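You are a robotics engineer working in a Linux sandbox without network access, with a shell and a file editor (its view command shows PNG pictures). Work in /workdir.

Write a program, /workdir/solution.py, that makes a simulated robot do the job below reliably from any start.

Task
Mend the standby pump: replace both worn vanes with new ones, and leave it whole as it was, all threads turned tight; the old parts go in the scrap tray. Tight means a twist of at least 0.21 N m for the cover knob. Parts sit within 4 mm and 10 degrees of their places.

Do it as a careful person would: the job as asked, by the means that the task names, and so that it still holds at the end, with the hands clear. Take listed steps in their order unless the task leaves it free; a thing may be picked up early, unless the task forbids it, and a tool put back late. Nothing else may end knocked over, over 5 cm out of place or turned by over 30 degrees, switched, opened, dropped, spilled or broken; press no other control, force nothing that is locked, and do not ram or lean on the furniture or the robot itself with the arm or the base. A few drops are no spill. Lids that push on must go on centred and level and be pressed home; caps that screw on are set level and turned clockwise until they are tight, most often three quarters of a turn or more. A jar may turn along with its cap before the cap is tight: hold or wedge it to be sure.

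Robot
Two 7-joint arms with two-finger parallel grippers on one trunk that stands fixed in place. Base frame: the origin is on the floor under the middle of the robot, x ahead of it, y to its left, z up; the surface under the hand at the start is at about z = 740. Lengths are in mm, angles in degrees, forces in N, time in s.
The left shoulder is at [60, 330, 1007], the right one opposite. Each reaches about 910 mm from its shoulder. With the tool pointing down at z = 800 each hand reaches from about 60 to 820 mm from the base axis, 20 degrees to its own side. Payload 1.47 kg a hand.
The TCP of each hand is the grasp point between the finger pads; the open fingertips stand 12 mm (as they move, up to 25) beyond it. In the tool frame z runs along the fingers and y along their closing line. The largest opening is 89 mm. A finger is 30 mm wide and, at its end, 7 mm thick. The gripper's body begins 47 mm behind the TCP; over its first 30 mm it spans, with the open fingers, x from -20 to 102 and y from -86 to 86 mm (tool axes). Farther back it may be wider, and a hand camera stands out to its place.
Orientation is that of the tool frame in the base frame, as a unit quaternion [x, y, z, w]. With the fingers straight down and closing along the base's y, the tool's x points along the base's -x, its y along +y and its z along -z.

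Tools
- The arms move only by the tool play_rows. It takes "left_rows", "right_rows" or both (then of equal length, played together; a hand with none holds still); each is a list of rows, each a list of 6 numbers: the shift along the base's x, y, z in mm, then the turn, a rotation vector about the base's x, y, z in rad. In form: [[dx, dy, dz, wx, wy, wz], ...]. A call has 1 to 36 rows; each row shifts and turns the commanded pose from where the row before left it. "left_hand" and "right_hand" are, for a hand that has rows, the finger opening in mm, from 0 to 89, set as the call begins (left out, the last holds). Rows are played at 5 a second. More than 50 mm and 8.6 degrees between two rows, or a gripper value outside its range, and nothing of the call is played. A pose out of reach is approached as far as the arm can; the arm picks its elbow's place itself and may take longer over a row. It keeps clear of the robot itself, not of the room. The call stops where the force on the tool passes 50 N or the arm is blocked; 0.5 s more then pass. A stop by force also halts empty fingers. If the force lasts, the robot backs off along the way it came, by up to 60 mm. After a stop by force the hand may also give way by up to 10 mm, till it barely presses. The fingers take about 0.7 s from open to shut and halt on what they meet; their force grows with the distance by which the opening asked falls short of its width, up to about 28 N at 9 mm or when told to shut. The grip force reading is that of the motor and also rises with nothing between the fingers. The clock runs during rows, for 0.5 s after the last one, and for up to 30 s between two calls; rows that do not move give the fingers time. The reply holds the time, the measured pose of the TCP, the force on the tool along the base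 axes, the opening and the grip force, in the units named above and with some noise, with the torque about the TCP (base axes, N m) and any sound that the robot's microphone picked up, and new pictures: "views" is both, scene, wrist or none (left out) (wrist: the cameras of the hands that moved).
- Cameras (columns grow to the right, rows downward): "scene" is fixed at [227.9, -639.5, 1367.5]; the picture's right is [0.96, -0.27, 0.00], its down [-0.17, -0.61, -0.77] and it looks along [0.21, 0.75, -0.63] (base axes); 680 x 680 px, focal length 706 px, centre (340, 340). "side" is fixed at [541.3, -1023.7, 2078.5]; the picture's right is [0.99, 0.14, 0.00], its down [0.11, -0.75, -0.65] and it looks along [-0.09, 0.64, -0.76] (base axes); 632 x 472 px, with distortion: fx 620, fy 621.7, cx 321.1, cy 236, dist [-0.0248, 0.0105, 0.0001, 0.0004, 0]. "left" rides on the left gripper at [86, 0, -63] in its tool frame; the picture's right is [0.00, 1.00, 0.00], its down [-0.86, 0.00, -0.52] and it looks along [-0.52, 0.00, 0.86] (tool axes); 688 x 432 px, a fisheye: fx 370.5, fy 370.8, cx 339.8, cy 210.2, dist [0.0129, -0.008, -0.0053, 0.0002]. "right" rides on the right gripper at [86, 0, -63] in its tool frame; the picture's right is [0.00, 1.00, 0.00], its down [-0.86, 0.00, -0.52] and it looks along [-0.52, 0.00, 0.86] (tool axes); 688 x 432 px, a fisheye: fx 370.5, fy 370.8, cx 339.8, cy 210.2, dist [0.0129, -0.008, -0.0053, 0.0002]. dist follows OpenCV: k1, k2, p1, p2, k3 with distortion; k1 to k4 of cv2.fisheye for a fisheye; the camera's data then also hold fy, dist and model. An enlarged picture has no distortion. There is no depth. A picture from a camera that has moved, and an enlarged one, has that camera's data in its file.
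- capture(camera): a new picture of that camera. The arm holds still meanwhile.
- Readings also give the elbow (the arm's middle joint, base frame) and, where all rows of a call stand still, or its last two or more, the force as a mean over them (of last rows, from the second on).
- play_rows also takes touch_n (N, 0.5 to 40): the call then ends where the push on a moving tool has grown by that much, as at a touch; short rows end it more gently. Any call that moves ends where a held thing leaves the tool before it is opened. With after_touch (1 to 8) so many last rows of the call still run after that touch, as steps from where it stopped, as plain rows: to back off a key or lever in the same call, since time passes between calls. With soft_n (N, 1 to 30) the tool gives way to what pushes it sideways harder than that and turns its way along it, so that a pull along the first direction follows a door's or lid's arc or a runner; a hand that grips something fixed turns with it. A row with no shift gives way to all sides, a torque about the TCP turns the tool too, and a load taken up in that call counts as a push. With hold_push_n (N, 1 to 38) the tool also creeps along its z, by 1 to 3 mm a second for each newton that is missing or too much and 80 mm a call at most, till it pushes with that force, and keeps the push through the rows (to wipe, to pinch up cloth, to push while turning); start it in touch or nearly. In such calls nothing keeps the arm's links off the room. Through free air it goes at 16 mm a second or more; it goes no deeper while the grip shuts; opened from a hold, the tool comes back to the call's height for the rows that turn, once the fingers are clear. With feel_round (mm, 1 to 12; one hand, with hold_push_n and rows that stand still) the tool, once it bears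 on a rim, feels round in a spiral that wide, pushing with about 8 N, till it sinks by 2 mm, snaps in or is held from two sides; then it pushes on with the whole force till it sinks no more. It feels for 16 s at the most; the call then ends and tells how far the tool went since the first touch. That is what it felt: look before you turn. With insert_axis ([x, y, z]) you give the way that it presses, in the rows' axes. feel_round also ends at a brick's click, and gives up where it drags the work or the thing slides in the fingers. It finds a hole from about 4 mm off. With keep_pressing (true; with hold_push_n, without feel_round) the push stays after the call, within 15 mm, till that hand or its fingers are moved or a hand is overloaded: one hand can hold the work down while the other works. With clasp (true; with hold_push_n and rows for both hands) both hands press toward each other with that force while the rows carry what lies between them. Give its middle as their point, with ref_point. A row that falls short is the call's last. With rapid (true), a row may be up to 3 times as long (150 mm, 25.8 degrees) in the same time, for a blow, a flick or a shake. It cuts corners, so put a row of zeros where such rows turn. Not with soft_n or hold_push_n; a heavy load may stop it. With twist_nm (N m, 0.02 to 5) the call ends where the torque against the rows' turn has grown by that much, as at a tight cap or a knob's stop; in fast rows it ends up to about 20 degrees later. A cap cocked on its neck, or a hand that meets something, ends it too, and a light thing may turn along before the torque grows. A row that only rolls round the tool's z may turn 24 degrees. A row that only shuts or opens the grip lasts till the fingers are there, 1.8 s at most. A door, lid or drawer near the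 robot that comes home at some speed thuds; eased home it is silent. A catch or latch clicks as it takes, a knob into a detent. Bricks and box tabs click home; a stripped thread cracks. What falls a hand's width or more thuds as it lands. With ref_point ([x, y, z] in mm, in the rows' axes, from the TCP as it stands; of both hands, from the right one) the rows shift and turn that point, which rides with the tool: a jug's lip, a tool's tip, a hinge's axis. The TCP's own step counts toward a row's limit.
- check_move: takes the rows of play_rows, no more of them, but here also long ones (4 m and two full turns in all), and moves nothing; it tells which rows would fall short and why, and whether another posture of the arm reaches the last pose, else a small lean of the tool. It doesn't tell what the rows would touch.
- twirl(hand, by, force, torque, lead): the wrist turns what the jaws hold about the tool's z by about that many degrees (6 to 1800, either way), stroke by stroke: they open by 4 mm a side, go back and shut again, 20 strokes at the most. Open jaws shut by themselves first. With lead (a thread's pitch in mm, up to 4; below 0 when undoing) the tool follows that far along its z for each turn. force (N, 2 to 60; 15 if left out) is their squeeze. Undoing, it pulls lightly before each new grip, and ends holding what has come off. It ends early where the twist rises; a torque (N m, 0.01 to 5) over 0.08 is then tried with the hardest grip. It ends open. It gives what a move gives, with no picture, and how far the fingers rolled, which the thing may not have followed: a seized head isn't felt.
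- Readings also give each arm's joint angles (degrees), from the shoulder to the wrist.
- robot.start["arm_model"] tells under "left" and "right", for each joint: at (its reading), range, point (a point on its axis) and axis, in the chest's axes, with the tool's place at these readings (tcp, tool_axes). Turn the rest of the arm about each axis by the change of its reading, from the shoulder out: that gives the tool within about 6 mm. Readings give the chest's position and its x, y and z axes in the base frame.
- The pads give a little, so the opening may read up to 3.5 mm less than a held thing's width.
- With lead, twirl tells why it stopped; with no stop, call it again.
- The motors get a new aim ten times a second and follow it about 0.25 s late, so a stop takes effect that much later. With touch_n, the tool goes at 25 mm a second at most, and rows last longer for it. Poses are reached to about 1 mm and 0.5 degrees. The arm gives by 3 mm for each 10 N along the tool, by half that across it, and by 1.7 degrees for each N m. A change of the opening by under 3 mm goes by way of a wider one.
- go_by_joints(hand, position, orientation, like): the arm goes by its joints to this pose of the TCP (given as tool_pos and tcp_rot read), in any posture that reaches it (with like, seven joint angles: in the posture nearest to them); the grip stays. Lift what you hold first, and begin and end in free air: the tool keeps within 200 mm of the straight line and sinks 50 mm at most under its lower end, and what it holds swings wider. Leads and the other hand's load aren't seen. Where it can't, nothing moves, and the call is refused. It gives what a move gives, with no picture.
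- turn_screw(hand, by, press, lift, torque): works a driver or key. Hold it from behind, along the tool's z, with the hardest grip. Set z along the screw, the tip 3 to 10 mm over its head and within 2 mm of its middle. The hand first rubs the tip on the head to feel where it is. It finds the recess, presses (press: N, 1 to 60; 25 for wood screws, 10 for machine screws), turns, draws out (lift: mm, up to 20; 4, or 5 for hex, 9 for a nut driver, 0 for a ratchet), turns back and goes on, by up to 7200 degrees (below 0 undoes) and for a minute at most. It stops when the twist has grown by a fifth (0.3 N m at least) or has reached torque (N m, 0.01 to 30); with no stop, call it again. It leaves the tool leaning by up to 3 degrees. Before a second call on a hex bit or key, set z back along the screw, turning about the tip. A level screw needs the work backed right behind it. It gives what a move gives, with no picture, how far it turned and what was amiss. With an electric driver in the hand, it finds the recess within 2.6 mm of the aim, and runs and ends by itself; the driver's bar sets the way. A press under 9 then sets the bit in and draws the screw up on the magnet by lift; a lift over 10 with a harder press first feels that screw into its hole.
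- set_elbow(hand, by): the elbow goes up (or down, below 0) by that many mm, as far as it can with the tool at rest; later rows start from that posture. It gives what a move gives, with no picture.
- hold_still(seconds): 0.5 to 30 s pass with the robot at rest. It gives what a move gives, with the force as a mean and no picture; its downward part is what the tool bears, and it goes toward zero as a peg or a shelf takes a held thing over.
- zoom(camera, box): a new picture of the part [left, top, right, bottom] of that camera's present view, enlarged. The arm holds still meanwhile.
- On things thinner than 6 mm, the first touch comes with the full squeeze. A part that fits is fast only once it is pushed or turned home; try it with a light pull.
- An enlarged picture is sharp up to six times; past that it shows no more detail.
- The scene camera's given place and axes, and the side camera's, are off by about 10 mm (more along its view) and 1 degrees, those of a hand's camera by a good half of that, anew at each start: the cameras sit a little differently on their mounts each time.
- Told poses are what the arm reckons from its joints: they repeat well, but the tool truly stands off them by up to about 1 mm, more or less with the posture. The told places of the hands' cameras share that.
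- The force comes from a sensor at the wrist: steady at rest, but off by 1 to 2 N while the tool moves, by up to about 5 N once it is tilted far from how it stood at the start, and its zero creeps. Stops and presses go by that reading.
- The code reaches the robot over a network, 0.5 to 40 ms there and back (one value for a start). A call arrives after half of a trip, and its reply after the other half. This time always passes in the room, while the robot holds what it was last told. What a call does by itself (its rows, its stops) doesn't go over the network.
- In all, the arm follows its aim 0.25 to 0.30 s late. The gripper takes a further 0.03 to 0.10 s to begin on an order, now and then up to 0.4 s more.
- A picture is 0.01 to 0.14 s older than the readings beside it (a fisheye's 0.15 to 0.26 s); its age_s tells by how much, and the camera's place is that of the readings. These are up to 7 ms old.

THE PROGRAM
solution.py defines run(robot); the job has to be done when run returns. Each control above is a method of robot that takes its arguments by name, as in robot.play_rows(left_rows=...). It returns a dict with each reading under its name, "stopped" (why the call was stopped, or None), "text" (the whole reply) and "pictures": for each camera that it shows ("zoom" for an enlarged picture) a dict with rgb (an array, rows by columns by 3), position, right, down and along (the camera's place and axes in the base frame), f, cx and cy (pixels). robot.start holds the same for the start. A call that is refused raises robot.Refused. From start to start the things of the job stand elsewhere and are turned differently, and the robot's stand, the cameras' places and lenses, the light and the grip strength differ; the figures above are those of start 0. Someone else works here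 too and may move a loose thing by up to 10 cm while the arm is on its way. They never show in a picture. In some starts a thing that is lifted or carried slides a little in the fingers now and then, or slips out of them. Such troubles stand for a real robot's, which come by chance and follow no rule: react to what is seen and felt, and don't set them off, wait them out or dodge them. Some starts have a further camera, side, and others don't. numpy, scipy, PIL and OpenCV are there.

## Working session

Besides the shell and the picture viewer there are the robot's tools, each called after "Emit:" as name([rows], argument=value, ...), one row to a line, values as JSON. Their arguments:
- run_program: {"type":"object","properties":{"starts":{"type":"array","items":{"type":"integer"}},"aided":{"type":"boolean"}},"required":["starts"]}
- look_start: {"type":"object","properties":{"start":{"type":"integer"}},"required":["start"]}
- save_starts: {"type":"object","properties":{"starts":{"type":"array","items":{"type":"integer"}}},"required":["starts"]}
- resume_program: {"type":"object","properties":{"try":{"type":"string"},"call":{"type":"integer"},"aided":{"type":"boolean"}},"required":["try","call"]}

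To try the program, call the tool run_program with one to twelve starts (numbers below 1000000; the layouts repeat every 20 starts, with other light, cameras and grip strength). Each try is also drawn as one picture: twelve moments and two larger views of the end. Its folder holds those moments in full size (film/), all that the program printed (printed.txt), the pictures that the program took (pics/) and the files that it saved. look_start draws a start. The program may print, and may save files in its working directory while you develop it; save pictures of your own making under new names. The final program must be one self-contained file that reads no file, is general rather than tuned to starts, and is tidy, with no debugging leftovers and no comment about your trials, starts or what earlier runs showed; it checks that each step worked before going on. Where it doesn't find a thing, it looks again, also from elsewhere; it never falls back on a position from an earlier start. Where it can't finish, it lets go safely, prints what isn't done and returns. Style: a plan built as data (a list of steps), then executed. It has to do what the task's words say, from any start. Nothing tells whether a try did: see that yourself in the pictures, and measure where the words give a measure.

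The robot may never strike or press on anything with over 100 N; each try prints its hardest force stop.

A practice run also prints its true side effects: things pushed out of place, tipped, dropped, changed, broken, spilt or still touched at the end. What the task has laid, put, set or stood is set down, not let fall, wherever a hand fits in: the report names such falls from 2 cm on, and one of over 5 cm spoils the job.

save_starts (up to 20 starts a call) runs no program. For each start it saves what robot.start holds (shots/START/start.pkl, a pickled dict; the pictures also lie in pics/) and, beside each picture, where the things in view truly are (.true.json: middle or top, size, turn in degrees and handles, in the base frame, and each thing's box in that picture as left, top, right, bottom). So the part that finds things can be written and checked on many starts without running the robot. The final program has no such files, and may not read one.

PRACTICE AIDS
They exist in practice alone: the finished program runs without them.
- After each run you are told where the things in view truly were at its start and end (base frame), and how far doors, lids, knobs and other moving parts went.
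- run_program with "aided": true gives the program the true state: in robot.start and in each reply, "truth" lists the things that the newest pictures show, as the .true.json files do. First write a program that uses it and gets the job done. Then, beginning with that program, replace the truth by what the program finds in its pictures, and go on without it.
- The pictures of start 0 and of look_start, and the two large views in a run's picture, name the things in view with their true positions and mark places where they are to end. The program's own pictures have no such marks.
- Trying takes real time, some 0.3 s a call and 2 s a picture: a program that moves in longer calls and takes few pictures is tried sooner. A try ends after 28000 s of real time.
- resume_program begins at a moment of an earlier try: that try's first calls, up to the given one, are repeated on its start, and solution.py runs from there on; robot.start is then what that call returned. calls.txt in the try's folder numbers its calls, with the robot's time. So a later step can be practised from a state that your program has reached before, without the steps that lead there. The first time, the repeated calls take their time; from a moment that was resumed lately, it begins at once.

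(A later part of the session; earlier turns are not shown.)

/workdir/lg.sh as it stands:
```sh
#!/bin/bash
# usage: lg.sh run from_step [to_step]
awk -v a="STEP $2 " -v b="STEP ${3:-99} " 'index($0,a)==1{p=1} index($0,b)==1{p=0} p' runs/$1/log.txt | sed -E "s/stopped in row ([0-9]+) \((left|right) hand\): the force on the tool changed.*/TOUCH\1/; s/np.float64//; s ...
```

```bash
cd /workdir; grep -n "STEP\|TROUBLE\|DROP\|FAILED" runs/024_start2/log.txt | cut -c1-200; W=210 ./lg.sh 024_start2 13 | head -90
```

```text
1:DROPS {'left knob': [None], 'right knob': [0.9752772402337874], 'first worn vane': [None], 'second worn vane': [0.65297054591722], 'first new vane': [0.7143428697280844], 'second new vane': [0.87528
2:STEP 0 find the pump and calibrate the hand cameras on it  call 0 real 0s
23:STEP 1 find the scrap tray  call 32 real 105s
35:STEP 2 find the vane holder  call 42 real 158s
51:STEP 3 find the new vanes  call 54 real 220s
62:STEP 4 unscrew the left knob  call 74 real 262s
80:STEP 5 set the left knob aside  call 91 real 551s
91:STEP 6 unscrew the right knob  call 99 real 573s
111:STEP 7 set the right knob aside  call 118 real 876s
113:   DELIBERATE DROP right knob 0.9752772402337874
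117:TROUBLE the right knob slipped out of the right hand
154:STEP 8 set the cover aside  call 163 real 985s
174:STEP 9 find the worn vanes  call 181 real 1044s
179:STEP 10 lay the first worn vane in the scrap tray  call 190 real 1067s
207:STEP 11 lay the second worn vane in the scrap tray  call 227 real 1178s
221:   DELIBERATE DROP second worn vane 0.65297054591722
225:TROUBLE the second worn vane slipped out of the right hand
256:TROUBLE the second worn vane slipped out of the right hand
279:TROUBLE the fingers met something on their way to the second worn vane
317:STEP 12 fit the first new vane  call 372 real 1463s
326:   DELIBERATE DROP first new vane 0.7143428697280844
330:TROUBLE the first new vane slipped out of the left hand
355:TROUBLE the fingers missed the first new vane
375:TROUBLE the fingers missed the first new vane
447:STEP 13 fit the second new vane  call 524 real 1894s
456:   DELIBERATE DROP second new vane 0.8752874749179124
460:TROUBLE the second new vane slipped out of the left hand
492:TROUBLE the fingers missed the second new vane
796:TROUBLE the second new vane is not where it was
893:TROUBLE the fingers missed the second new vane
894:FAILED fit the second new vane call 936
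STEP 13 fit the second new vane call 524 real 1894s
 plan_move second new vane 16x4 -> left w5 o20 c0 pick [423. 258.8 789. -2.3 0 0] place [390.6 34.9 821.8 134.7 0 0]
 #527 t1227.6 36 l [423.1 255.8 839.2 2.1 0.2 0] F[0.1 1.5 -2.1] op20.1 J[18 -6 -6 148 -2 39 -165] {'left_hand': 20} 
 #528 t1228.8 3 l [422.9 258.9 824.8 -2.3 0.3 0.] F[0.1 1.4 -1.5] op20.1 {'left_hand': 20} 
 refit [90] NEW_VANE sup 0.95 at [410.4 260. 762.] tilt 0.1 yaw -0.3 | err [0.4 0. 0] true tilt 0 yaw 0.0
 #530 t1230.2 3 l [422. 260.1 825.2 0. -0.2 0.2] F[-0.2 1.7 -1.4] op20.1 
 #531 t1233.2 12 l [422.1 260. 788.7 -0.1 0.3 0.] F[-0.4 1.3 -1.4] op20.1 J[18 2 -7 150 0 29 -169] {'touch_n': 3} 
 #532 t1234.8 4 l [422.1 260. 788.7 -0.1 0.3 0.] F[-0.3 1.3 -1.3] op5.3 {'left_hand': 0} 
 #533 t1237.2 8 l [422.5 259.6 816. -0.1 0.3 0.] F[-0.2 1.3 -1.6] op4.9 {'touch_n': 12} 
 DELIBERATE DROP second new vane 0.8752874749179124
 #534 t1241.7 18 l [395.5 68.8 870.8 114.1 0 -0.2] F[-0.3 1.4 -1.2] op4.9 J[27 0 11 134 0 46 -28] 
 #535 t1243.1 4 l [392.9 48.1 877.1 126.7 0.1 -0.1] F[-0.1 1.2 -1.3] op16.7 {'left_hand': 17} 
 #536 t1244.7 4 l [392.9 48.2 877.1 126.7 0.1 -0.1] F[0.1 1.2 -1.4] op0.0 {'left_hand': 0} 
TROUBLE the second new vane slipped out of the left hand
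 #538 t1249.2 17 l [377.7 24.8 936.7 35.2 -0.1 -8.] F[-0.3 0.9 -1.1] op0.0 J[32 -4 15 128 -8 56 -93] 
 #541 t1253.2 17 l [422.7 24.5 936.7 150.1 -0.2 -8.2] F[-0.3 1.6 -1.8] op0.0 J[29 9 11 110 0 69 10] 
 #544 t1257.3 17 l [403.7 65.4 936.9 265. 0.1 -8.] F[0.1 1. -1.4] op0.0 J[32 -8 3 132 9 52 114] 
 polish [91] NEW_VANE sup 0.10 at [397.5 38. 847.5] tilt 0.0 yaw 125.5 | err [-44.5 11. 52.5] true tilt 0 yaw 45.0
 polish [92] NEW_VANE sup 0.34 at [398.2 27.8 796.1] tilt 5.0 yaw 133.7 | err [-4.8 39.8 1.1] true tilt 0 yaw -135.0
 polish [93] NEW_VANE sup 0.60 at [442.7 25.9 796.2] tilt 0.0 yaw 44.4 | err [0.7 -1.1 1.2] true tilt 0 yaw 45.0
 polish [94] NEW_VANE sup 0.66 at [378.6 77.7 750.6] tilt 90.0 yaw -147.0 | err [1.6 -0.3 -1.4] true tilt 90 yaw 32.0
 polish [95] NEW_VANE sup 0.66 at [378.6 77.7 750.6] tilt 90.0 yaw -147.0 | err [1.6 -0.3 -1.4] true tilt 90 yaw 32.0
 polish [96] NEW_VANE sup 0.26 at [457.9 68.1 756.7] tilt 87.8 yaw 51.6 | err [15.9 41.1 -38.3] true tilt 0 yaw 45.0
 polish [97] NEW_VANE sup 0.26 at [457.3 68.8 758.3] tilt 95.2 yaw -127.2 | err [15.3 41.8 -36.7] true tilt 0 yaw 45.0
 polish [98] NEW_VANE sup 0.31 at [389.4 -6.9 790.1] tilt 149.6 yaw 107.3 | err [-13.6 5.1 -4.9] true tilt 0 yaw -135.0
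 polish [99] NEW_VANE sup 0.48 at [400.4 -15.1 797.2] tilt 92.5 yaw -142.8 | err [-2.6 -3.1 2.2] true tilt 0 yaw -135.0
 polish [100] NEW_VANE sup 0.38 at [434.7 38.1 798.5] tilt 114.0 yaw -163.4 | err [-7.3 11.1 3.5] true tilt 0 yaw 45.0
 polish [101] NEW_VANE sup 0.43 at [434.4 39. 802.9] tilt 63.8 yaw -150.9 | err [-7.6 12. 7.9] true tilt 0 yaw 45.0
 polish [102] NEW_VANE sup 0.49 at [533.1 30.1 824.2] tilt 90.5 yaw -90.5 | err [91.1 3.1 29.2] true tilt 0 yaw 45.0
 polish [103] NEW_VANE sup 0.48 at [537.3 30.1 823.9] tilt 91.9 yaw 87.4 | err [95.3 3.1 28.9] true tilt 0 yaw 45.0
 #547 t1268.8 6 l [379.8 80.6 845.9 265. 0. -8.] F[0.3 1.1 -1.5] op0.0 
 #550 t1273.2 18 l [405. 61. 888.4 149.7 0.2 -8.] F[-0.1 1.3 -1.5] op0.0 J[33 5 5 123 1 60 7] 
 #553 t1277.5 18 l [375.3 75.8 846.4 34.8 0.3 -8.] F[-0.6 1.3 -1.1] op0.0 J[34 -2 8 142 -12 39 -94] 
 polish [104] NEW_VANE sup 0.73 at [378.8 77.7 752.] tilt 89.9 yaw -147.4 | err [1.8 -0.3 0.] true tilt 90 yaw 32.0
 plan_move second new vane 16x4 -> NONE
 plan_move second new vane 36x72 -> left w29 o44 c171 pick [368.1 97.2 778.8 303.6 -3.4 -33.] place [268.7 83.7 784.2 167.1 0 56.9]
 #557 t1286.8 36 l [362.2 111.4 887.1 284.4 -3.5 -31.3] F[0.8 0.9 -0.6] op44.1 J[26 -21 2 158 51 34 91] {'left_hand': 44} 
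 #558 t1288.8 7 l [359.9 113.8 810. 303.6 -3.5 -33.] F[0.3 0.3 0.] op44.1 {'left_hand': 44} 
 refit [105] NEW_VANE sup 0.78 at [379.1 78.7 752.] tilt 90.0 yaw -147.7 | err [2.1 0.7 0] true tilt 90 yaw 32.0
 #560 t1290.3 3 l [359.9 115.9 809.2 303.6 -3.5 -33.] F[0.2 0.3 0.] op44.1 
 #561 t1294.2 20 l [369.4 99.3 779.4 303. -3.5 -33.1] F[0.3 -0.2 0.9] op44.1 J[35 4 3 152 115 14 49] {'touch_n': 3} TOUCH17
 #562 t1295.3 3 l [368.8 99.8 780.5 303.1 -3.5 -33.] F[0.4 0.4 -0.1] op44.1 
 #563 t1296.7 4 l [368.3 100.4 780.9 303.1 -3.5 -33.] F[0. 0.1 0.5] op0.0 {'left_hand': 0} stopped in row 4 (left hand): the held thing left the tool; the commanded pose is now the measured one
 #564 t1298.5 4 l [368.6 100.9 780.9 303. -3.5 -33.1] F[0.5 0.1 0.1] op43.7 {'left_hand': 44} 
 #565 t1300.1 5 l [359.7 118.3 810.5 303. -3.5 -33.1] F[0.3 0.4 0.3] op43.7 
TROUBLE the fingers missed the second new vane
 #567 t1303.7 13 l [381.9 104.7 884.4 265. -0.1 -7.7] F[0.1 1.2 -1.3] op43.7 J[18 -10 14 143 14 44 107] 
 #570 t1307.8 17 l [401.8 64.1 884.1 150.1 -0.1 -8.1] F[-0.1 1.4 -1.4] op43.7 J[23 5 15 124 0 59 8] 
 #573 t1311.9 17 l [356.5 64.5 883.8 35. 0.1 -8.2] F[-0.6 1.1 -1.] op43.7 J[27 -8 18 141 -8 46 -95] 
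 polish [106] NEW_VANE sup 0.78 at [382. 74.3 751.2] tilt 90.3 yaw -139.7 | err [2. -0.7 -0.8] true tilt 90 yaw 40.0
 #576 t1313.8 3 l [367.3 65.9 867.5 35. 0.1 -8.2] F[-0.5 1.1 -0.7] op43.7 
 #579 t1318.0 17 l [407.6 58.5 888.3 149.9 -0.1 -8.] F[-0.1 1.7 -1.8] op43.7 J[23 6 15 122 -1 60 8] 
 #582 t1322.0 17 l [385.7 104.6 888.6 265.1 0. -8.] F[0. 1.3 -1.1] op43.7 J[18 -10 14 143 14 45 107] 
 polish [107] NEW_VANE sup 0.77 at [381.7 74.6 751.8] tilt 89.5 yaw -139.6 | err [1.7 -0.4 -0.2] true tilt 90 yaw 40.0
 plan_move second new vane 16x4 -> NONE
 plan_move second new vane 30x72 -> left w29 o44 c96 pick [369.8 90.6 774.7 130.4 3.3 0] place [268.6 84.5 765.6 149.8 0 -0.5]
 #586 t1328.9 23 l [371.1 92.3 810.3 130.4 3.5 0] F[0. 1.3 -1.3] op43.7 J[27 2 9 144 5 35 -18] {'left_hand': 44} 
 refit [108] NEW_VANE sup 0.71 at [381.6 74.6 751.8] tilt 89.5 yaw -138.0 | err [1.6 -0.4 -0.2] true tilt 90 yaw 40.0
 #588 t1330.4 3 l [369.6 91.5 810.7 132.1 3. -0.2] F[-0.1 1.2 -1.8] op43.7 
 #589 t1334.4 20 l [370.2 90.3 775.5 132.1 3.4 0.] F[-0.4 1.4 -0.7] op43.7 J[27 8 9 145 4 28 -15] {'touch_n': 3} TOUCH17
 #590 t1335.6 3 l [370.2 90.4 776.4 132.1 3.4 0.] F[0.1 1. -1.6] op43.7 
 #591 t1337.1 4 l [370.2 90.4 776.5 132.1 3.5 0.] F[-0.2 1.1 -1.3] op29.3 {'left_hand': 0} 
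 #592 t1340.5 13 l [370.1 90.5 828.2 132.1 3.4 0] F[-0.2 1.5 -1.5] op29.3 J[27 -1 10 143 6 38 -16] {'touch_n': 12} 
 #593 t1343.6 11 l [269.2 84.8 795. 149.9 0.2 -0.2] F[-0.2 1.3 -1.4] op29.3 J[32 -8 18 159 6 29 15] 
 refit [109] NEW_VANE sup 0.97 at [285. 74.8 770.2] tilt 89.6 yaw -120.4 | err [0 -1.2 -0.8] true tilt 90 yaw 59.0
 refit [110] NEW_VANE sup 0.97 at [284.7 75. 769.4] tilt 89.1 yaw -120.4 | err [-0.3 -1. -1.6] true tilt 90 yaw 59.0
 refit [111] NEW_VANE sup 0.69 at [283.4 76. 766.5] tilt 89.6 yaw -119.9 | err [-1.6 0 -4.5] true tilt 90 yaw 59.0
 #595 t1345.0 3 l [270.2 84.8 795.1 149.9 0.3 -0.7] F[-0.2 1.1 -1.5] op29.3 
 #596 t1347.8 16 l [270.2 84.2 767.6 149.8 0.3 -0.7] F[-0.4 1.5 -0.6] op29.3 J[31 -1 18 158 2 23 17] {'touch_n': 3} TOUCH11
 #597 t1349.3 4 l [270.2 84.2 767.6 149.8 0.3 -0.7] F[-0.1 1.2 -1.6] op44.1 {'left_hand': 44} 
 #598 t1351.1 6 l [270.8 84.3 804. 149.9 0.3 -0.7] F[-0.1 1.3 -1.5] op44.1 
 refit [112] NEW_VANE sup 0.99 at [285.5 73.9 741.2] tilt 89.4 yaw -120.7 | err [0.5 -1.1 -0.8] true tilt 90 yaw 59.0
 plan_move second new vane 16x4 -> NONE
 plan_move second new vane 176x72 -> left w29 o44 c250 pick [271.6 82.1 767.2 149.4 0.1 55.] place [293.2 48.9 777.9 107.1 0. -35.6]
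 #602 t1356.4 10 l [245.5 97.6 787.8 149.4 0.2 55.1] F[-1.4 -0.9 1.8] op44.1 J[88 -13 -22 179 -136 48 165] {'left_hand': 44} 
 refit [113] NEW_VANE sup 0.91 at [284.7 74.8 741.2] tilt 89.4 yaw -120.8 | err [-0.3 -0.2 -0.8] true tilt 90 yaw 59.0
 #604 t1357.9 3 l [245.7 97.5 787.9 149.5 0.1 55.2] F[-1.4 -0.8 1.6] op44.1 
 #605 t1362.3 20 l [273.3 80.5 765.7 149.5 0. 55.2] F[-1.3 -1.2 2.2] op44.1 J[88 2 -24 171 -144 49 175] {'touch_n': 3} TOUCH19
 #606 t1363.5 3 l [272. 82.1 766.7 149.5 0.1 55.2] F[-1.2 -0.7 1.7] op44.1 
 #607 t1365.3 4 l [272. 82.1 766.7 149.5 0.1 55.2] F[-1.3 -0.8 1.6] op28.9 {'left_hand': 0} 
 #608 t1367.0 5 l [271.5 82. 779.4 149.5 0.1 55.2] F[-1.2 -0.7 1.5] op28.9 {'touch_n': 12} 
 #609 t1373.2 21 l [293.2 49. 804. 107.2 -0.2 -35.6] F[-1.9 1.6 -2.2] op28.9 J[105 34 -53 118 13 76 -31] 
 refit [114] NEW_VANE sup 0.87 at [285.9 73. 788.7] tilt 178.6 yaw -162.6 | err [0.9 0. -0.3] true tilt 179 yaw 17.0
 refit [115] NEW_VANE sup 0.87 at [285.5 74.5 788.] tilt 179.7 yaw -162.7 | err [0.5 1.5 -1.] true tilt 179 yaw 17.0
 refit [116] NEW_VANE sup 0.62 at [284.6 78.1 786.5] tilt 177.0 yaw -162.9 | err [-0.4 5.1 -2.5] true tilt 179 yaw 17.0
 #611 t1374.6 3 l [292.7 49.2 803.5 107. 0 -37.] F[-2. 1.8 -1.8] op28.9 
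 #612 t1377.4 16 l [292.6 49.4 776.7 107. 0 -37.] F[-1.7 2. -0.9] op28.9 J[103 39 -50 117 16 74 -32] {'touch_n': 3} TOUCH11
 #613 t1379.0 4 l [292.6 49.4 776.7 107. 0 -37.] F[-1.7 2. -1.9] op44.1 {'left_hand': 44} 
 #614 t1380.8 6 l [299.1 28.8 805.8 107. 0 -37.] F[-2. 1.8 -1.9] op44.1 
 refit [117] NEW_VANE sup 0.29 at [285.2 75.5 764.5] tilt 179.7 yaw -163.0 | err [9.2 -26.5 22.5] true tilt 90 yaw 17.0
```

```bash
cd /workdir; W=210 ./lg.sh 024_start2 13 | tail -n +91 | grep -v "polish.*sup 0\.[0-3]" | grep -v "^ #.* 1[5-9] l " | head -150
```

```text
 #616 t1383.4 7 l [299.3 28.2 895.1 107.2 0. -36.9] F[-2.2 1.8 -1.9] op44.1 
 #617 t1385.2 go_by_joints l [299.3 27.9 895. 107.3 0.1 -36.9] F[-1.9 1.9 -1.9] op44.1 J[58 18 -1 107 -9 91 -13] {'position': [299.3, 28.2, 895.1], 'orientation': [0.763, -0.563, -0.255, -0.188], 'like': [51.58
 polish [120] NEW_VANE sup 0.47 at [183.1 176.1 740.3] tilt 90.0 yaw 180.0 | err [-92.9 74.1 -1.7] true tilt 90 yaw 17.0
 polish [121] NEW_VANE sup 0.46 at [183.1 176.1 740.3] tilt 89.9 yaw 180.0 | err [-92.9 74.1 -1.7] true tilt 90 yaw 17.0
 polish [122] NEW_VANE sup 0.40 at [179.4 -4.4 737.4] tilt 76.7 yaw -171.4 | err [-96.6 -106.4 -4.6] true tilt 90 yaw 17.0
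 polish [123] NEW_VANE sup 0.44 at [179. 0.9 740.7] tilt 92.0 yaw 1.4 | err [-97. -101.1 -1.3] true tilt 90 yaw 17.0
 polish [124] NEW_VANE sup 0.46 at [178.9 30.1 740.3] tilt 92.2 yaw 1.3 | err [-97.1 -71.9 -1.7] true tilt 90 yaw 17.0
 polish [125] NEW_VANE sup 0.45 at [178.8 27. 740.3] tilt 92.6 yaw 1.6 | err [-97.2 -75. -1.7] true tilt 90 yaw 17.0
 polish [129] NEW_VANE sup 0.58 at [406.4 -14.4 793.8] tilt 0.0 yaw 32.2 | err [3.4 -2.4 -1.2] true tilt 0 yaw -135.0
 #628 t1405.9 8 l [179.5 3.9 836.7 264.9 -0.1 -8.1] F[0. 1.2 -1.3] op44.1 
 #637 t1421.8 10 l [248.1 137.3 946.5 35. -0.2 -8.1] F[-0.7 0.9 -1.] op44.1 J[54 -41 -2 156 -10 66 -88] 
 polish [136] NEW_VANE sup 0.40 at [399.9 25.7 796.2] tilt 8.7 yaw 133.0 | err [-3.1 37.7 1.2] true tilt 0 yaw -135.0
 polish [140] NEW_VANE sup 0.45 at [177.1 132.3 734.9] tilt 89.8 yaw -0.3 | err [-98.9 30.3 -7.1] true tilt 90 yaw 17.0
 polish [141] NEW_VANE sup 0.44 at [177.2 134.6 735.] tilt 88.9 yaw 0.3 | err [-98.8 32.6 -7.] true tilt 90 yaw 17.0
 polish [142] NEW_VANE sup 0.65 at [403.3 -13.5 796.2] tilt 175.9 yaw 38.5 | err [0.3 -1.5 1.2] true tilt 0 yaw -135.0
 polish [143] NEW_VANE sup 0.71 at [404.4 -12.8 795.] tilt 0.0 yaw 41.9 | err [1.4 -0.8 0.] true tilt 0 yaw -135.0
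 polish [144] NEW_VANE sup 0.60 at [203.3 26.4 759.5] tilt 102.8 yaw 109.5 | err [-72.7 -75.6 17.5] true tilt 90 yaw 17.0
 polish [145] NEW_VANE sup 0.57 at [202.4 11.5 758.6] tilt 102.8 yaw -69.7 | err [-73.6 -90.5 16.6] true tilt 90 yaw 17.0
 polish [146] NEW_VANE sup 0.59 at [201.5 22. 757.8] tilt 79.9 yaw 114.5 | err [-74.5 -80. 15.8] true tilt 90 yaw 17.0
 polish [147] NEW_VANE sup 0.58 at [203.5 6.4 759.8] tilt 104.5 yaw 108.5 | err [-72.5 -95.6 17.8] true tilt 90 yaw 17.0
 #646 t1441.7 13 l [203.8 28.7 854.7 264.8 0.1 -8.] F[0.2 1. -1.4] op44.1 J[23 -26 42 158 34 40 122] 
 #655 t1457.1 10 l [358.4 -32.7 946.9 35.1 0 -8.1] F[-0.5 1. -1.2] op44.1 J[39 1 15 119 -10 60 -86] 
 polish [153] NEW_VANE sup 0.40 at [278.3 87. 760.2] tilt 165.3 yaw -169.3 | err [2.3 -15. 18.2] true tilt 90 yaw 17.0
 polish [155] NEW_VANE sup 0.64 at [442.3 26.7 794.8] tilt 0.0 yaw 46.7 | err [0.3 -0.3 -0.2] true tilt 0 yaw 45.0
 polish [156] NEW_VANE sup 0.45 at [187.4 -70.8 743.8] tilt 83.6 yaw 8.5 | err [-88.6 -172.8 1.8] true tilt 90 yaw 17.0
 polish [157] NEW_VANE sup 0.47 at [188.9 -75.7 744.8] tilt 86.3 yaw -175.3 | err [-87.1 -177.7 2.8] true tilt 90 yaw 17.0
 polish [159] NEW_VANE sup 0.48 at [443.8 -8.7 795.2] tilt 107.0 yaw 112.3 | err [6.8 3.3 0.2] true tilt 0 yaw -45.0
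 polish [162] NEW_VANE sup 0.40 at [451.2 16.5 797.3] tilt 69.8 yaw 48.5 | err [9.2 -10.5 2.3] true tilt 0 yaw 45.0
 #664 t1477.6 14 l [188.7 -67.6 840.3 265. -0.1 -8.] F[0.2 1.1 -1.2] op44.1 J[54 -2 17 145 8 30 150] 
 check_move: left hand would fall short: row 1 (row 1: the arm would meet the other arm; short by 81.0 mm and 0.0 degrees; no clear posture reaches the last pose f
 #674 t1496.3 20 l [375.6 -199.5 946.4 150. 0.1 -8.2] F[-0.1 1.2 -1.8] op44.1 J[54 38 7 66 0 83 29] 
 #680 t1503.1 10 l [378.5 -125.1 946.6 208. 0. -7.9] F[0.1 1. -1.8] op44.1 J[56 18 -4 97 10 67 76] 
 polish [173] NEW_VANE sup 0.52 at [178.3 -205.4 736.1] tilt 93.3 yaw 2.1 | err [-224.7 -193.4 -58.9] true tilt 0 yaw -135.0
 polish [174] NEW_VANE sup 0.53 at [178.3 -205.5 736.1] tilt 86.8 yaw 2.0 | err [-224.7 -193.5 -58.9] true tilt 0 yaw -135.0
 polish [175] NEW_VANE sup 0.50 at [178.3 -89.3 735.6] tilt 89.7 yaw 179.6 | err [-97.7 -191.3 -6.4] true tilt 90 yaw 17.0
 polish [176] NEW_VANE sup 0.49 at [178.7 -62. 735.8] tilt 93.5 yaw 177.5 | err [-97.3 -164. -6.2] true tilt 90 yaw 17.0
 polish [177] NEW_VANE sup 0.48 at [179.3 -258.1 737.3] tilt 95.1 yaw 3.5 | err [-223.7 -246.1 -57.7] true tilt 0 yaw -135.0
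 polish [178] NEW_VANE sup 0.50 at [179.1 -259.2 737.1] tilt 85.6 yaw -177.1 | err [-223.9 -247.2 -57.9] true tilt 0 yaw -135.0
 polish [179] NEW_VANE sup 0.50 at [178.1 -125.7 735.6] tilt 91.0 yaw -179.7 | err [-97.9 -227.7 -6.4] true tilt 90 yaw 17.0
 polish [180] NEW_VANE sup 0.49 at [178.2 -123.3 735.7] tilt 90.5 yaw 179.9 | err [-97.8 -225.3 -6.3] true tilt 90 yaw 17.0
 polish [181] NEW_VANE sup 0.68 at [404.4 -11.7 795.] tilt 0.0 yaw -136.6 | err [1.4 0.3 0] true tilt 0 yaw -135.0
 polish [182] NEW_VANE sup 0.51 at [401.3 -21.3 793.6] tilt 10.1 yaw 146.8 | err [-1.7 -9.3 -1.4] true tilt 0 yaw -135.0
 #683 t1514.8 11 l [402.5 -18.1 889.7 264.7 0. -8.] F[0. 0.6 -1.5] op44.1 J[55 6 -12 125 11 45 121] 
 polish [184] NEW_VANE sup 0.59 at [422.4 -20.6 799.7] tilt 69.5 yaw -49.1 | err [-14.6 -8.6 4.7] true tilt 0 yaw -45.0
 polish [185] NEW_VANE sup 0.52 at [421.1 -18.4 799.9] tilt 66.9 yaw -57.7 | err [-15.9 -6.4 4.9] true tilt 0 yaw -45.0
 #692 t1528.7 13 l [318.7 266.8 946.5 34.9 0.1 -7.8] F[-0.3 0.7 -1.3] op44.1 J[30 -47 -10 159 -15 64 -116] 
 polish [186] NEW_VANE sup 0.41 at [409.8 258.4 759.5] tilt 10.2 yaw 2.2 | err [133.8 156.4 17.5] true tilt 90 yaw 17.0
 polish [187] NEW_VANE sup 0.43 at [188.3 235.3 745.2] tilt 98.4 yaw 9.7 | err [-87.7 133.3 3.2] true tilt 90 yaw 17.0
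 polish [188] NEW_VANE sup 0.44 at [188.1 242.6 745.1] tilt 91.2 yaw -179.0 | err [-87.9 140.6 3.1] true tilt 90 yaw 17.0
 polish [190] NEW_VANE sup 0.44 at [189.7 140.3 749.3] tilt 103.4 yaw 6.4 | err [-86.3 38.3 7.3] true tilt 90 yaw 17.0
 polish [193] NEW_VANE sup 0.59 at [526.4 295.4 767.4] tilt 87.6 yaw 125.1 | err [84.4 268.4 -27.6] true tilt 0 yaw 45.0
 polish [194] NEW_VANE sup 0.41 at [529.1 291.4 763.9] tilt 87.6 yaw -64.7 | err [87.1 264.4 -31.1] true tilt 0 yaw 45.0
 #701 t1547.4 10 l [527.7 298.3 863.3 265.1 0. -8.] F[0. 0.9 -1.6] op44.1 J[-5 8 6 126 10 47 79] 
 #704 t1555.5 36 l [524.5 295.4 863.7 42.7 0.2 -8.1] F[-0.8 0.8 -1.6] op44.1 J[-10 4 16 132 -12 39 -122] 
 #705 t1556.7 3 l [523.8 295.3 863.3 35.1 0.2 -8.] F[-0.8 0.8 -1.3] op44.1 
 #708 t1559.4 10 l [526.4 293. 863.4 92.1 -0.2 -8.] F[-0.7 1.2 -2.] op44.1 J[-5 9 13 125 -13 49 -71] 
 #711 t1564.2 12 l [449. 185.6 947.2 35.1 0.1 -8.1] F[-1. 0.6 -1.5] op44.1 J[4 -13 18 134 -4 53 -120] 
 #714 t1568.9 20 l [636.8 155. 1051.1 150.1 0. -7.7] F[-0.8 0.9 -2.1] op44.1 J[12 39 12 47 -9 102 -9] 
 #717 t1573.5 20 l [519.7 304.3 946.7 264.7 -0.2 -8.] F[-0.3 1. -1.5] op44.1 J[2 0 -3 120 9 61 80] 
 polish [203] NEW_VANE sup 0.41 at [450.1 11.7 796.6] tilt 74.0 yaw 32.7 | err [8.1 -15.3 1.6] true tilt 0 yaw 45.0
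 polish [205] NEW_VANE sup 0.46 at [463.8 60.8 754.8] tilt 89.5 yaw -127.3 | err [21.8 33.8 -40.2] true tilt 0 yaw 45.0
 polish [206] NEW_VANE sup 0.45 at [463.3 61.6 755.] tilt 85.0 yaw -121.3 | err [21.3 34.6 -40.] true tilt 0 yaw 45.0
 #720 t1581.8 11 l [467.4 90.2 892.5 265.1 0.1 -8.] F[-0.1 0.6 -1.7] op44.1 J[16 4 11 127 9 47 107] 
 #723 t1586.4 20 l [490. 45.4 892.1 150.1 -0.1 -8.1] F[-0.4 0.7 -2.] op44.1 J[12 20 24 104 -8 66 9] 
 #728 t1598.3 22 l [280.5 469.3 1086. 34.9 0 -0.1] F[-0.3 0.8 -1.8] op44.1 J[-8 -45 -15 133 -10 91 -164] 
 #730 t1601.7 14 r [495.8 -291.2 940.9 -265.1 0.2 -8.] F[1.8 -1.1 0.2] op50.2 J[-24 -4 25 126 12 59 80] 
 #733 t1606.6 21 r [588.2 -165.9 1003.3 -150.1 0.2 -7.9] F[1.1 -0.3 0.4] op50.2 J[-10 27 38 80 -17 87 -2] 
 #736 t1611.5 21 r [432.4 -179.2 940.8 -35.2 0 -8.3] F[1.3 -0.2 0.5] op50.2 J[-17 -19 40 138 6 53 -126] 
 polish [219] NEW_VANE sup 0.40 at [439.7 -26.7 806.7] tilt 160.5 yaw -145.1 | err [2.7 -14.7 11.7] true tilt 0 yaw -45.0
 polish [220] NEW_VANE sup 0.49 at [399. -21.4 788.7] tilt 142.2 yaw 167.1 | err [-4. -9.4 -6.3] true tilt 0 yaw -135.0
 polish [221] NEW_VANE sup 0.55 at [401.6 -21.9 790.] tilt 40.9 yaw -34.2 | err [-1.4 -9.9 -5.] true tilt 0 yaw -135.0
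 polish [222] NEW_VANE sup 0.54 at [476.4 -386. 756.7] tilt 46.9 yaw -160.4 | err [39.4 -374. -38.3] true tilt 0 yaw -45.0
 #739 t1623.6 12 r [478.7 -386.1 846.5 -34.8 0 -8.1] F[1.1 0. 0.6] op50.2 J[-28 -2 22 143 -6 32 -147] 
 #742 t1627.7 17 r [475.6 -387.8 846.2 -150.1 0.2 -8.] F[1.3 -0.5 0.2] op50.2 J[-25 6 19 131 -9 50 -30] 
 #745 t1631.8 17 r [475.5 -385. 846.7 -264.9 0.5 -8.] F[1.3 -0.9 0.] op50.2 J[-22 3 12 135 10 45 67] 
 #748 t1637.1 8 r [394.9 -421.5 940.9 -264.9 0.2 -7.9] F[1.5 -0.5 0.2] op50.2 
 #751 t1641.2 17 r [452. -315. 941.2 -149.8 0 -8.1] F[1.2 -0.6 0.1] op50.2 J[-6 -8 10 128 -2 66 -26] 
 #754 t1645.3 17 r [331.8 -309. 940.9 -35.2 0. -8.1] F[1.3 -0.3 0.6] op50.2 J[15 -46 -6 160 -11 60 -129] 
 polish [227] NEW_VANE sup 0.44 at [187. -282.2 745.1] tilt 92.8 yaw -3.3 | err [-216. -270.2 -49.9] true tilt 0 yaw -135.0
 polish [228] NEW_VANE sup 0.46 at [193.5 -280.3 753.6] tilt 83.9 yaw 8.6 | err [-209.5 -268.3 -41.4] true tilt 0 yaw -135.0
 polish [231] NEW_VANE sup 0.46 at [194. -189.3 754.6] tilt 97.7 yaw 12.2 | err [-209. -177.3 -40.4] true tilt 0 yaw -135.0
 polish [232] NEW_VANE sup 0.42 at [192.8 -182.8 749.8] tilt 73.1 yaw -21.7 | err [-210.2 -170.8 -45.2] true tilt 0 yaw -135.0
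 polish [235] NEW_VANE sup 0.54 at [189.4 -404.1 748.8] tilt 84.6 yaw -2.8 | err [-213.6 -392.1 -46.2] true tilt 0 yaw -135.0
 polish [236] NEW_VANE sup 0.52 at [194.4 -405.5 754.] tilt 93.9 yaw -173.9 | err [-208.6 -393.5 -41.] true tilt 0 yaw -135.0
 check_move: right hand would fall short: row 1 (row 1: the arm would meet the robot's body; short by 59.0 mm and 0.0 degrees; no clear posture reaches the last po
 #758 t1657.2 20 r [188.4 -406.4 839.2 -149.9 0. -7.8] F[1.1 -0.8 0.2] op50.2 J[-1 -71 -29 181 -33 77 -29] 
 #761 t1661.3 17 r [188.4 -401.8 838.9 -265.1 -0.1 -7.9] F[1.2 -0.5 0.2] op50.2 J[-10 -76 -40 181 -32 77 74] 
 #764 t1664.0 10 r [186.7 -403.6 839.6 -208.1 0. -8.] F[1.3 -0.6 0.1] op50.2 J[7 -76 -46 177 -41 84 32] 
 polish [238] NEW_VANE sup 0.40 at [178.3 -404.4 742.5] tilt 90.0 yaw 178.0 | err [-224.7 -392.4 -52.5] true tilt 0 yaw -135.0
 polish [239] NEW_VANE sup 0.46 at [178.1 -402.6 742.3] tilt 93.8 yaw 177.3 | err [-224.9 -390.6 -52.7] true tilt 0 yaw -135.0
 #766 t1667.8 3 r [186.8 -403.5 841.6 -208.2 0. -8.] F[1.2 -0.6 0.] op50.2 
 #767 t1669.4 go_by_joints r [187.1 -403.2 841.3 -208. 0. -8.1] F[1.6 -0.7 -0.2] op50.2 J[-28 -61 -3 180 -3 69 0] {'position': [186.8, -403.5, 841.6], 'orientation': [0.968, -0.243, -0.068, -0.017], 'like': [-3
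 plan_move second new vane 16x4 -> NONE
 check_move: left hand would fall short: row 4 (row 4: the arm would meet the robot's body; short by 58.0 mm and 4.0 degrees; no clear posture reaches the last pos
 check_move: left hand would fall short: row 4 (row 4: the arm would meet the other arm; short by 48.0 mm and 3.0 degrees; no clear posture reaches the last pose f
 check_move: left hand would fall short: row 5 (row 5: the arm would meet the robot's body; short by 61.0 mm and 13.0 degrees; no clear posture reaches the last po
 check_move: left hand would fall short: row 4 (row 4: the arm would meet the other arm; short by 59.0 mm and 4.0 degrees; no clear posture reaches the last pose f
 check_move: left hand would fall short: row 5 (row 5: the arm would meet the other arm; short by 56.0 mm and 12.0 degrees; no clear posture reaches the last pose 
 check_move: left hand would fall short: row 4 (row 4: the arm would meet the robot's body; short by 71.0 mm and 5.0 degrees; no clear posture reaches the last pos
 check_move: right hand would fall short: row 2, 3 (row 2: the arm would meet the robot's body; short by 2.0 mm and 4.0 degrees; no clear posture reaches the last 
 check_move: left hand would fall short: row 5 (row 5: the arm would meet the robot's body; short by 70.0 mm and 15.0 degrees; no clear posture reaches the last po
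 check_move: right hand would fall short: row 1, 2, 3 (row 1: joint 2, 4 at its end (1 is at the shoulder); short by 15.0 mm and 18.0 degrees; no clear posture rea
 check_move: right hand would fall short: row 3 (row 3: the arm would meet the robot's body; short by 43.0 mm and 37.0 degrees; no clear posture reaches the last p
 check_move: right hand would fall short: row 1, 2, 3 (row 1: joint 2, 4 at its end (1 is at the shoulder); short by 19.0 mm and 21.0 degrees; no clear posture rea
 check_move: right hand would fall short: row 1, 2, 3 (row 1: joint 2, 4 at its end (1 is at the shoulder); short by 17.0 mm and 21.0 degrees; no clear posture rea
 check_move: right hand would fall short: row 2, 3 (row 2: the arm would meet the robot's body; short by 2.0 mm and 5.0 degrees; no clear posture reaches the last 
 check_move: right hand would fall short: row 1, 2, 3 (row 1: joint 2, 4 at its end (1 is at the shoulder); short by 13.0 mm and 18.0 degrees; no clear posture rea
 check_move: left hand would fall short: row 4 (row 4: the arm would meet the other arm; short by 139.0 mm and 20.0 degrees; no clear posture reaches the last pose
 check_move: left hand would fall short: row 4 (row 4: the arm would meet the other arm; short by 210.0 mm and 30.0 degrees; no clear posture reaches the last pose
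 check_move: left hand would fall short: row 4 (row 4: the arm would meet the other arm; short by 212.0 mm and 11.0 degrees; no clear posture reaches the last pose
 check_move: left hand would fall short: row 4 (row 4: the arm would meet the other arm; short by 204.0 mm and 11.0 degrees; no clear posture reaches the last pose
 check_move: left hand would fall short: row 4 (row 4: the arm would meet the other arm; short by 220.0 mm and 11.0 degrees; no clear posture reaches the last pose
 check_move: left hand would fall short: row 4 (row 4: the arm would meet the other arm; short by 194.0 mm and 10.0 degrees; no clear posture reaches the last pose
 check_move: left hand would fall short: row 3, 4 (row 3: the arm would meet the other arm; short by 12.0 mm and 2.0 degrees; no clear posture reaches the last pos
 check_move: left hand would fall short: row 3, 4 (row 3: the arm would meet the other arm; short by 8.0 mm and 0.0 degrees; no clear posture reaches the last pose
 check_move: left hand would fall short: row 4, 5 (row 4: the arm would meet the other arm; short by 42.0 mm and 11.0 degrees; no clear posture reaches the last po
 check_move: left hand would fall short: row 4, 5 (row 4: the arm would meet the other arm; short by 34.0 mm and 9.0 degrees; no clear posture reaches the last pos
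 check_move: left hand would fall short: row 4, 5 (row 4: the arm would meet the other arm; short by 49.0 mm and 12.0 degrees; no clear posture reaches the last po
 check_move: left hand would fall short: row 3, 4 (row 3: the arm would meet the other arm; short by 18.0 mm and 3.0 degrees; no clear posture reaches the last pos
 check_move: left hand would fall short: row 4, 5 (row 4: the arm would meet the other arm; short by 26.0 mm and 7.0 degrees; no clear posture reaches the last pos
 check_move: left hand would fall short: row 3, 4 (row 3: the arm would meet the other arm; short by 21.0 mm and 1.0 degrees; no clear posture reaches the last pos
 check_move: left hand would fall short: row 3, 4 (row 3: the arm would meet the other arm; short by 11.0 mm and 2.0 degrees; no clear posture reaches the last pos
 check_move: left hand would fall short: row 3, 4 (row 3: the arm would meet the other arm; short by 24.0 mm and 1.0 degrees; no clear posture reaches the last pos
 check_move: left hand would fall short: row 4, 5 (row 4: the arm would meet the other arm; short by 56.0 mm and 14.0 degrees; no clear posture reaches the last po
 check_move: left hand would fall short: row 3, 4 (row 3: the arm would meet the other arm; short by 14.0 mm and 1.0 degrees; no clear posture reaches the last pos
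 check_move: left hand would fall short: row 4 (row 4: the arm would meet the other arm; short by 119.0 mm and 18.0 degrees; no clear posture reaches the last pose
 check_move: left hand would fall short: row 3, 4 (row 3: the arm would meet the other arm; short by 15.0 mm and 1.0 degrees; no clear posture reaches the last pos
 check_move: left hand would fall short: row 3, 4 (row 3: the arm would meet the other arm; short by 23.0 mm and 3.0 degrees; no clear posture reaches the last pos
 check_move: left hand would fall short: row 4 (row 4: the arm would meet the other arm; short by 175.0 mm and 9.0 degrees; no clear posture reaches the last pose 
 check_move: right hand would fall short: row 1 (row 1: joint 2, 4 at its end (1 is at the shoulder); short by 30.0 mm and 10.0 degrees; another posture of the arm
 check_move: right hand would fall short: row 1 (row 1: joint 2, 4 at its end (1 is at the shoulder); short by 36.0 mm and 13.0 degrees; no clear posture reaches t
 check_move: left hand would fall short: row 3, 4 (row 3: the arm would meet the other arm; short by 27.0 mm and 1.0 degrees; no clear posture reaches the last pos
 check_move: left hand would fall short: row 4 (row 4: the arm would meet the other arm; short by 113.0 mm and 17.0 degrees; no clear posture reaches the last pose
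 check_move: right hand would fall short: row 2, 3 (row 2: joint 2, 4 at its end (1 is at the shoulder); short by 12.0 mm and 31.0 degrees; no clear posture reache
 check_move: right hand would fall short: row 2, 3 (row 2: joint 2, 4 at its end (1 is at the shoulder); short by 13.0 mm and 33.0 degrees; no clear posture reache
 check_move: left hand would fall short: row 3, 4 (row 3: the arm would meet the other arm; short by 24.0 mm and 4.0 degrees; no clear posture reaches the last pos
 check_move: left hand would fall short: row 4, 5 (row 4: the arm would meet the other arm; short by 62.0 mm and 15.0 degrees; no clear posture reaches the last po
 check_move: left hand would fall short: row 3, 4 (row 3: the arm would meet the other arm; short by 21.0 mm and 1.0 degrees; no clear posture reaches the last pos
 check_move: left hand would fall short: row 4, 5 (row 4: the arm would meet the other arm; short by 64.0 mm and 16.0 degrees; no clear posture reaches the last po
 check_move: left hand would fall short: row 4 (row 4: the arm would meet the other arm; short by 126.0 mm and 19.0 degrees; no clear posture reaches the last pose
 check_move: left hand would fall short: row 4 (row 4: the arm would meet the other arm; short by 184.0 mm and 9.0 degrees; no clear posture reaches the last pose 
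 check_move: right hand would fall short: row 2, 3 (row 2: joint 2, 4 at its end (1 is at the shoulder); short by 12.0 mm and 30.0 degrees; no clear posture reache
 check_move: right hand would fall short: row 2, 3 (row 2: joint 2, 4 at its end (1 is at the shoulder); short by 14.0 mm and 33.0 degrees; no clear posture reache
 check_move: left hand would fall short: row 3, 4 (row 3: the arm would meet the other arm; short by 24.0 mm and 4.0 degrees; no clear posture reaches the last pos
 check_move: left hand would fall short: row 5 (row 5: the arm would meet the other arm; short by 148.0 mm and 34.0 degrees; no clear posture reaches the last pose
 check_move: right hand would fall short: row 1 (row 1: joint 2, 4 at its end (1 is at the shoulder); short by 40.0 mm and 14.0 degrees; no clear posture reaches t
 check_move: left hand would fall short: row 3, 4 (row 3: the arm would meet the other arm; short by 12.0 mm and 1.0 degrees; no clear posture reaches the last pos
 check_move: left hand would fall short: row 4 (row 4: the arm would meet the other arm; short by 166.0 mm and 9.0 degrees; no clear posture reaches the last pose 
 check_move: right hand would fall short: row 2, 3 (row 2: joint 2, 4 at its end (1 is at the shoulder); short by 12.0 mm and 28.0 degrees; no clear posture reache
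 check_move: left hand would fall short: row 4 (row 4: the arm would meet the other arm; short by 217.0 mm and 9.0 degrees; no clear posture reaches the last pose 
```

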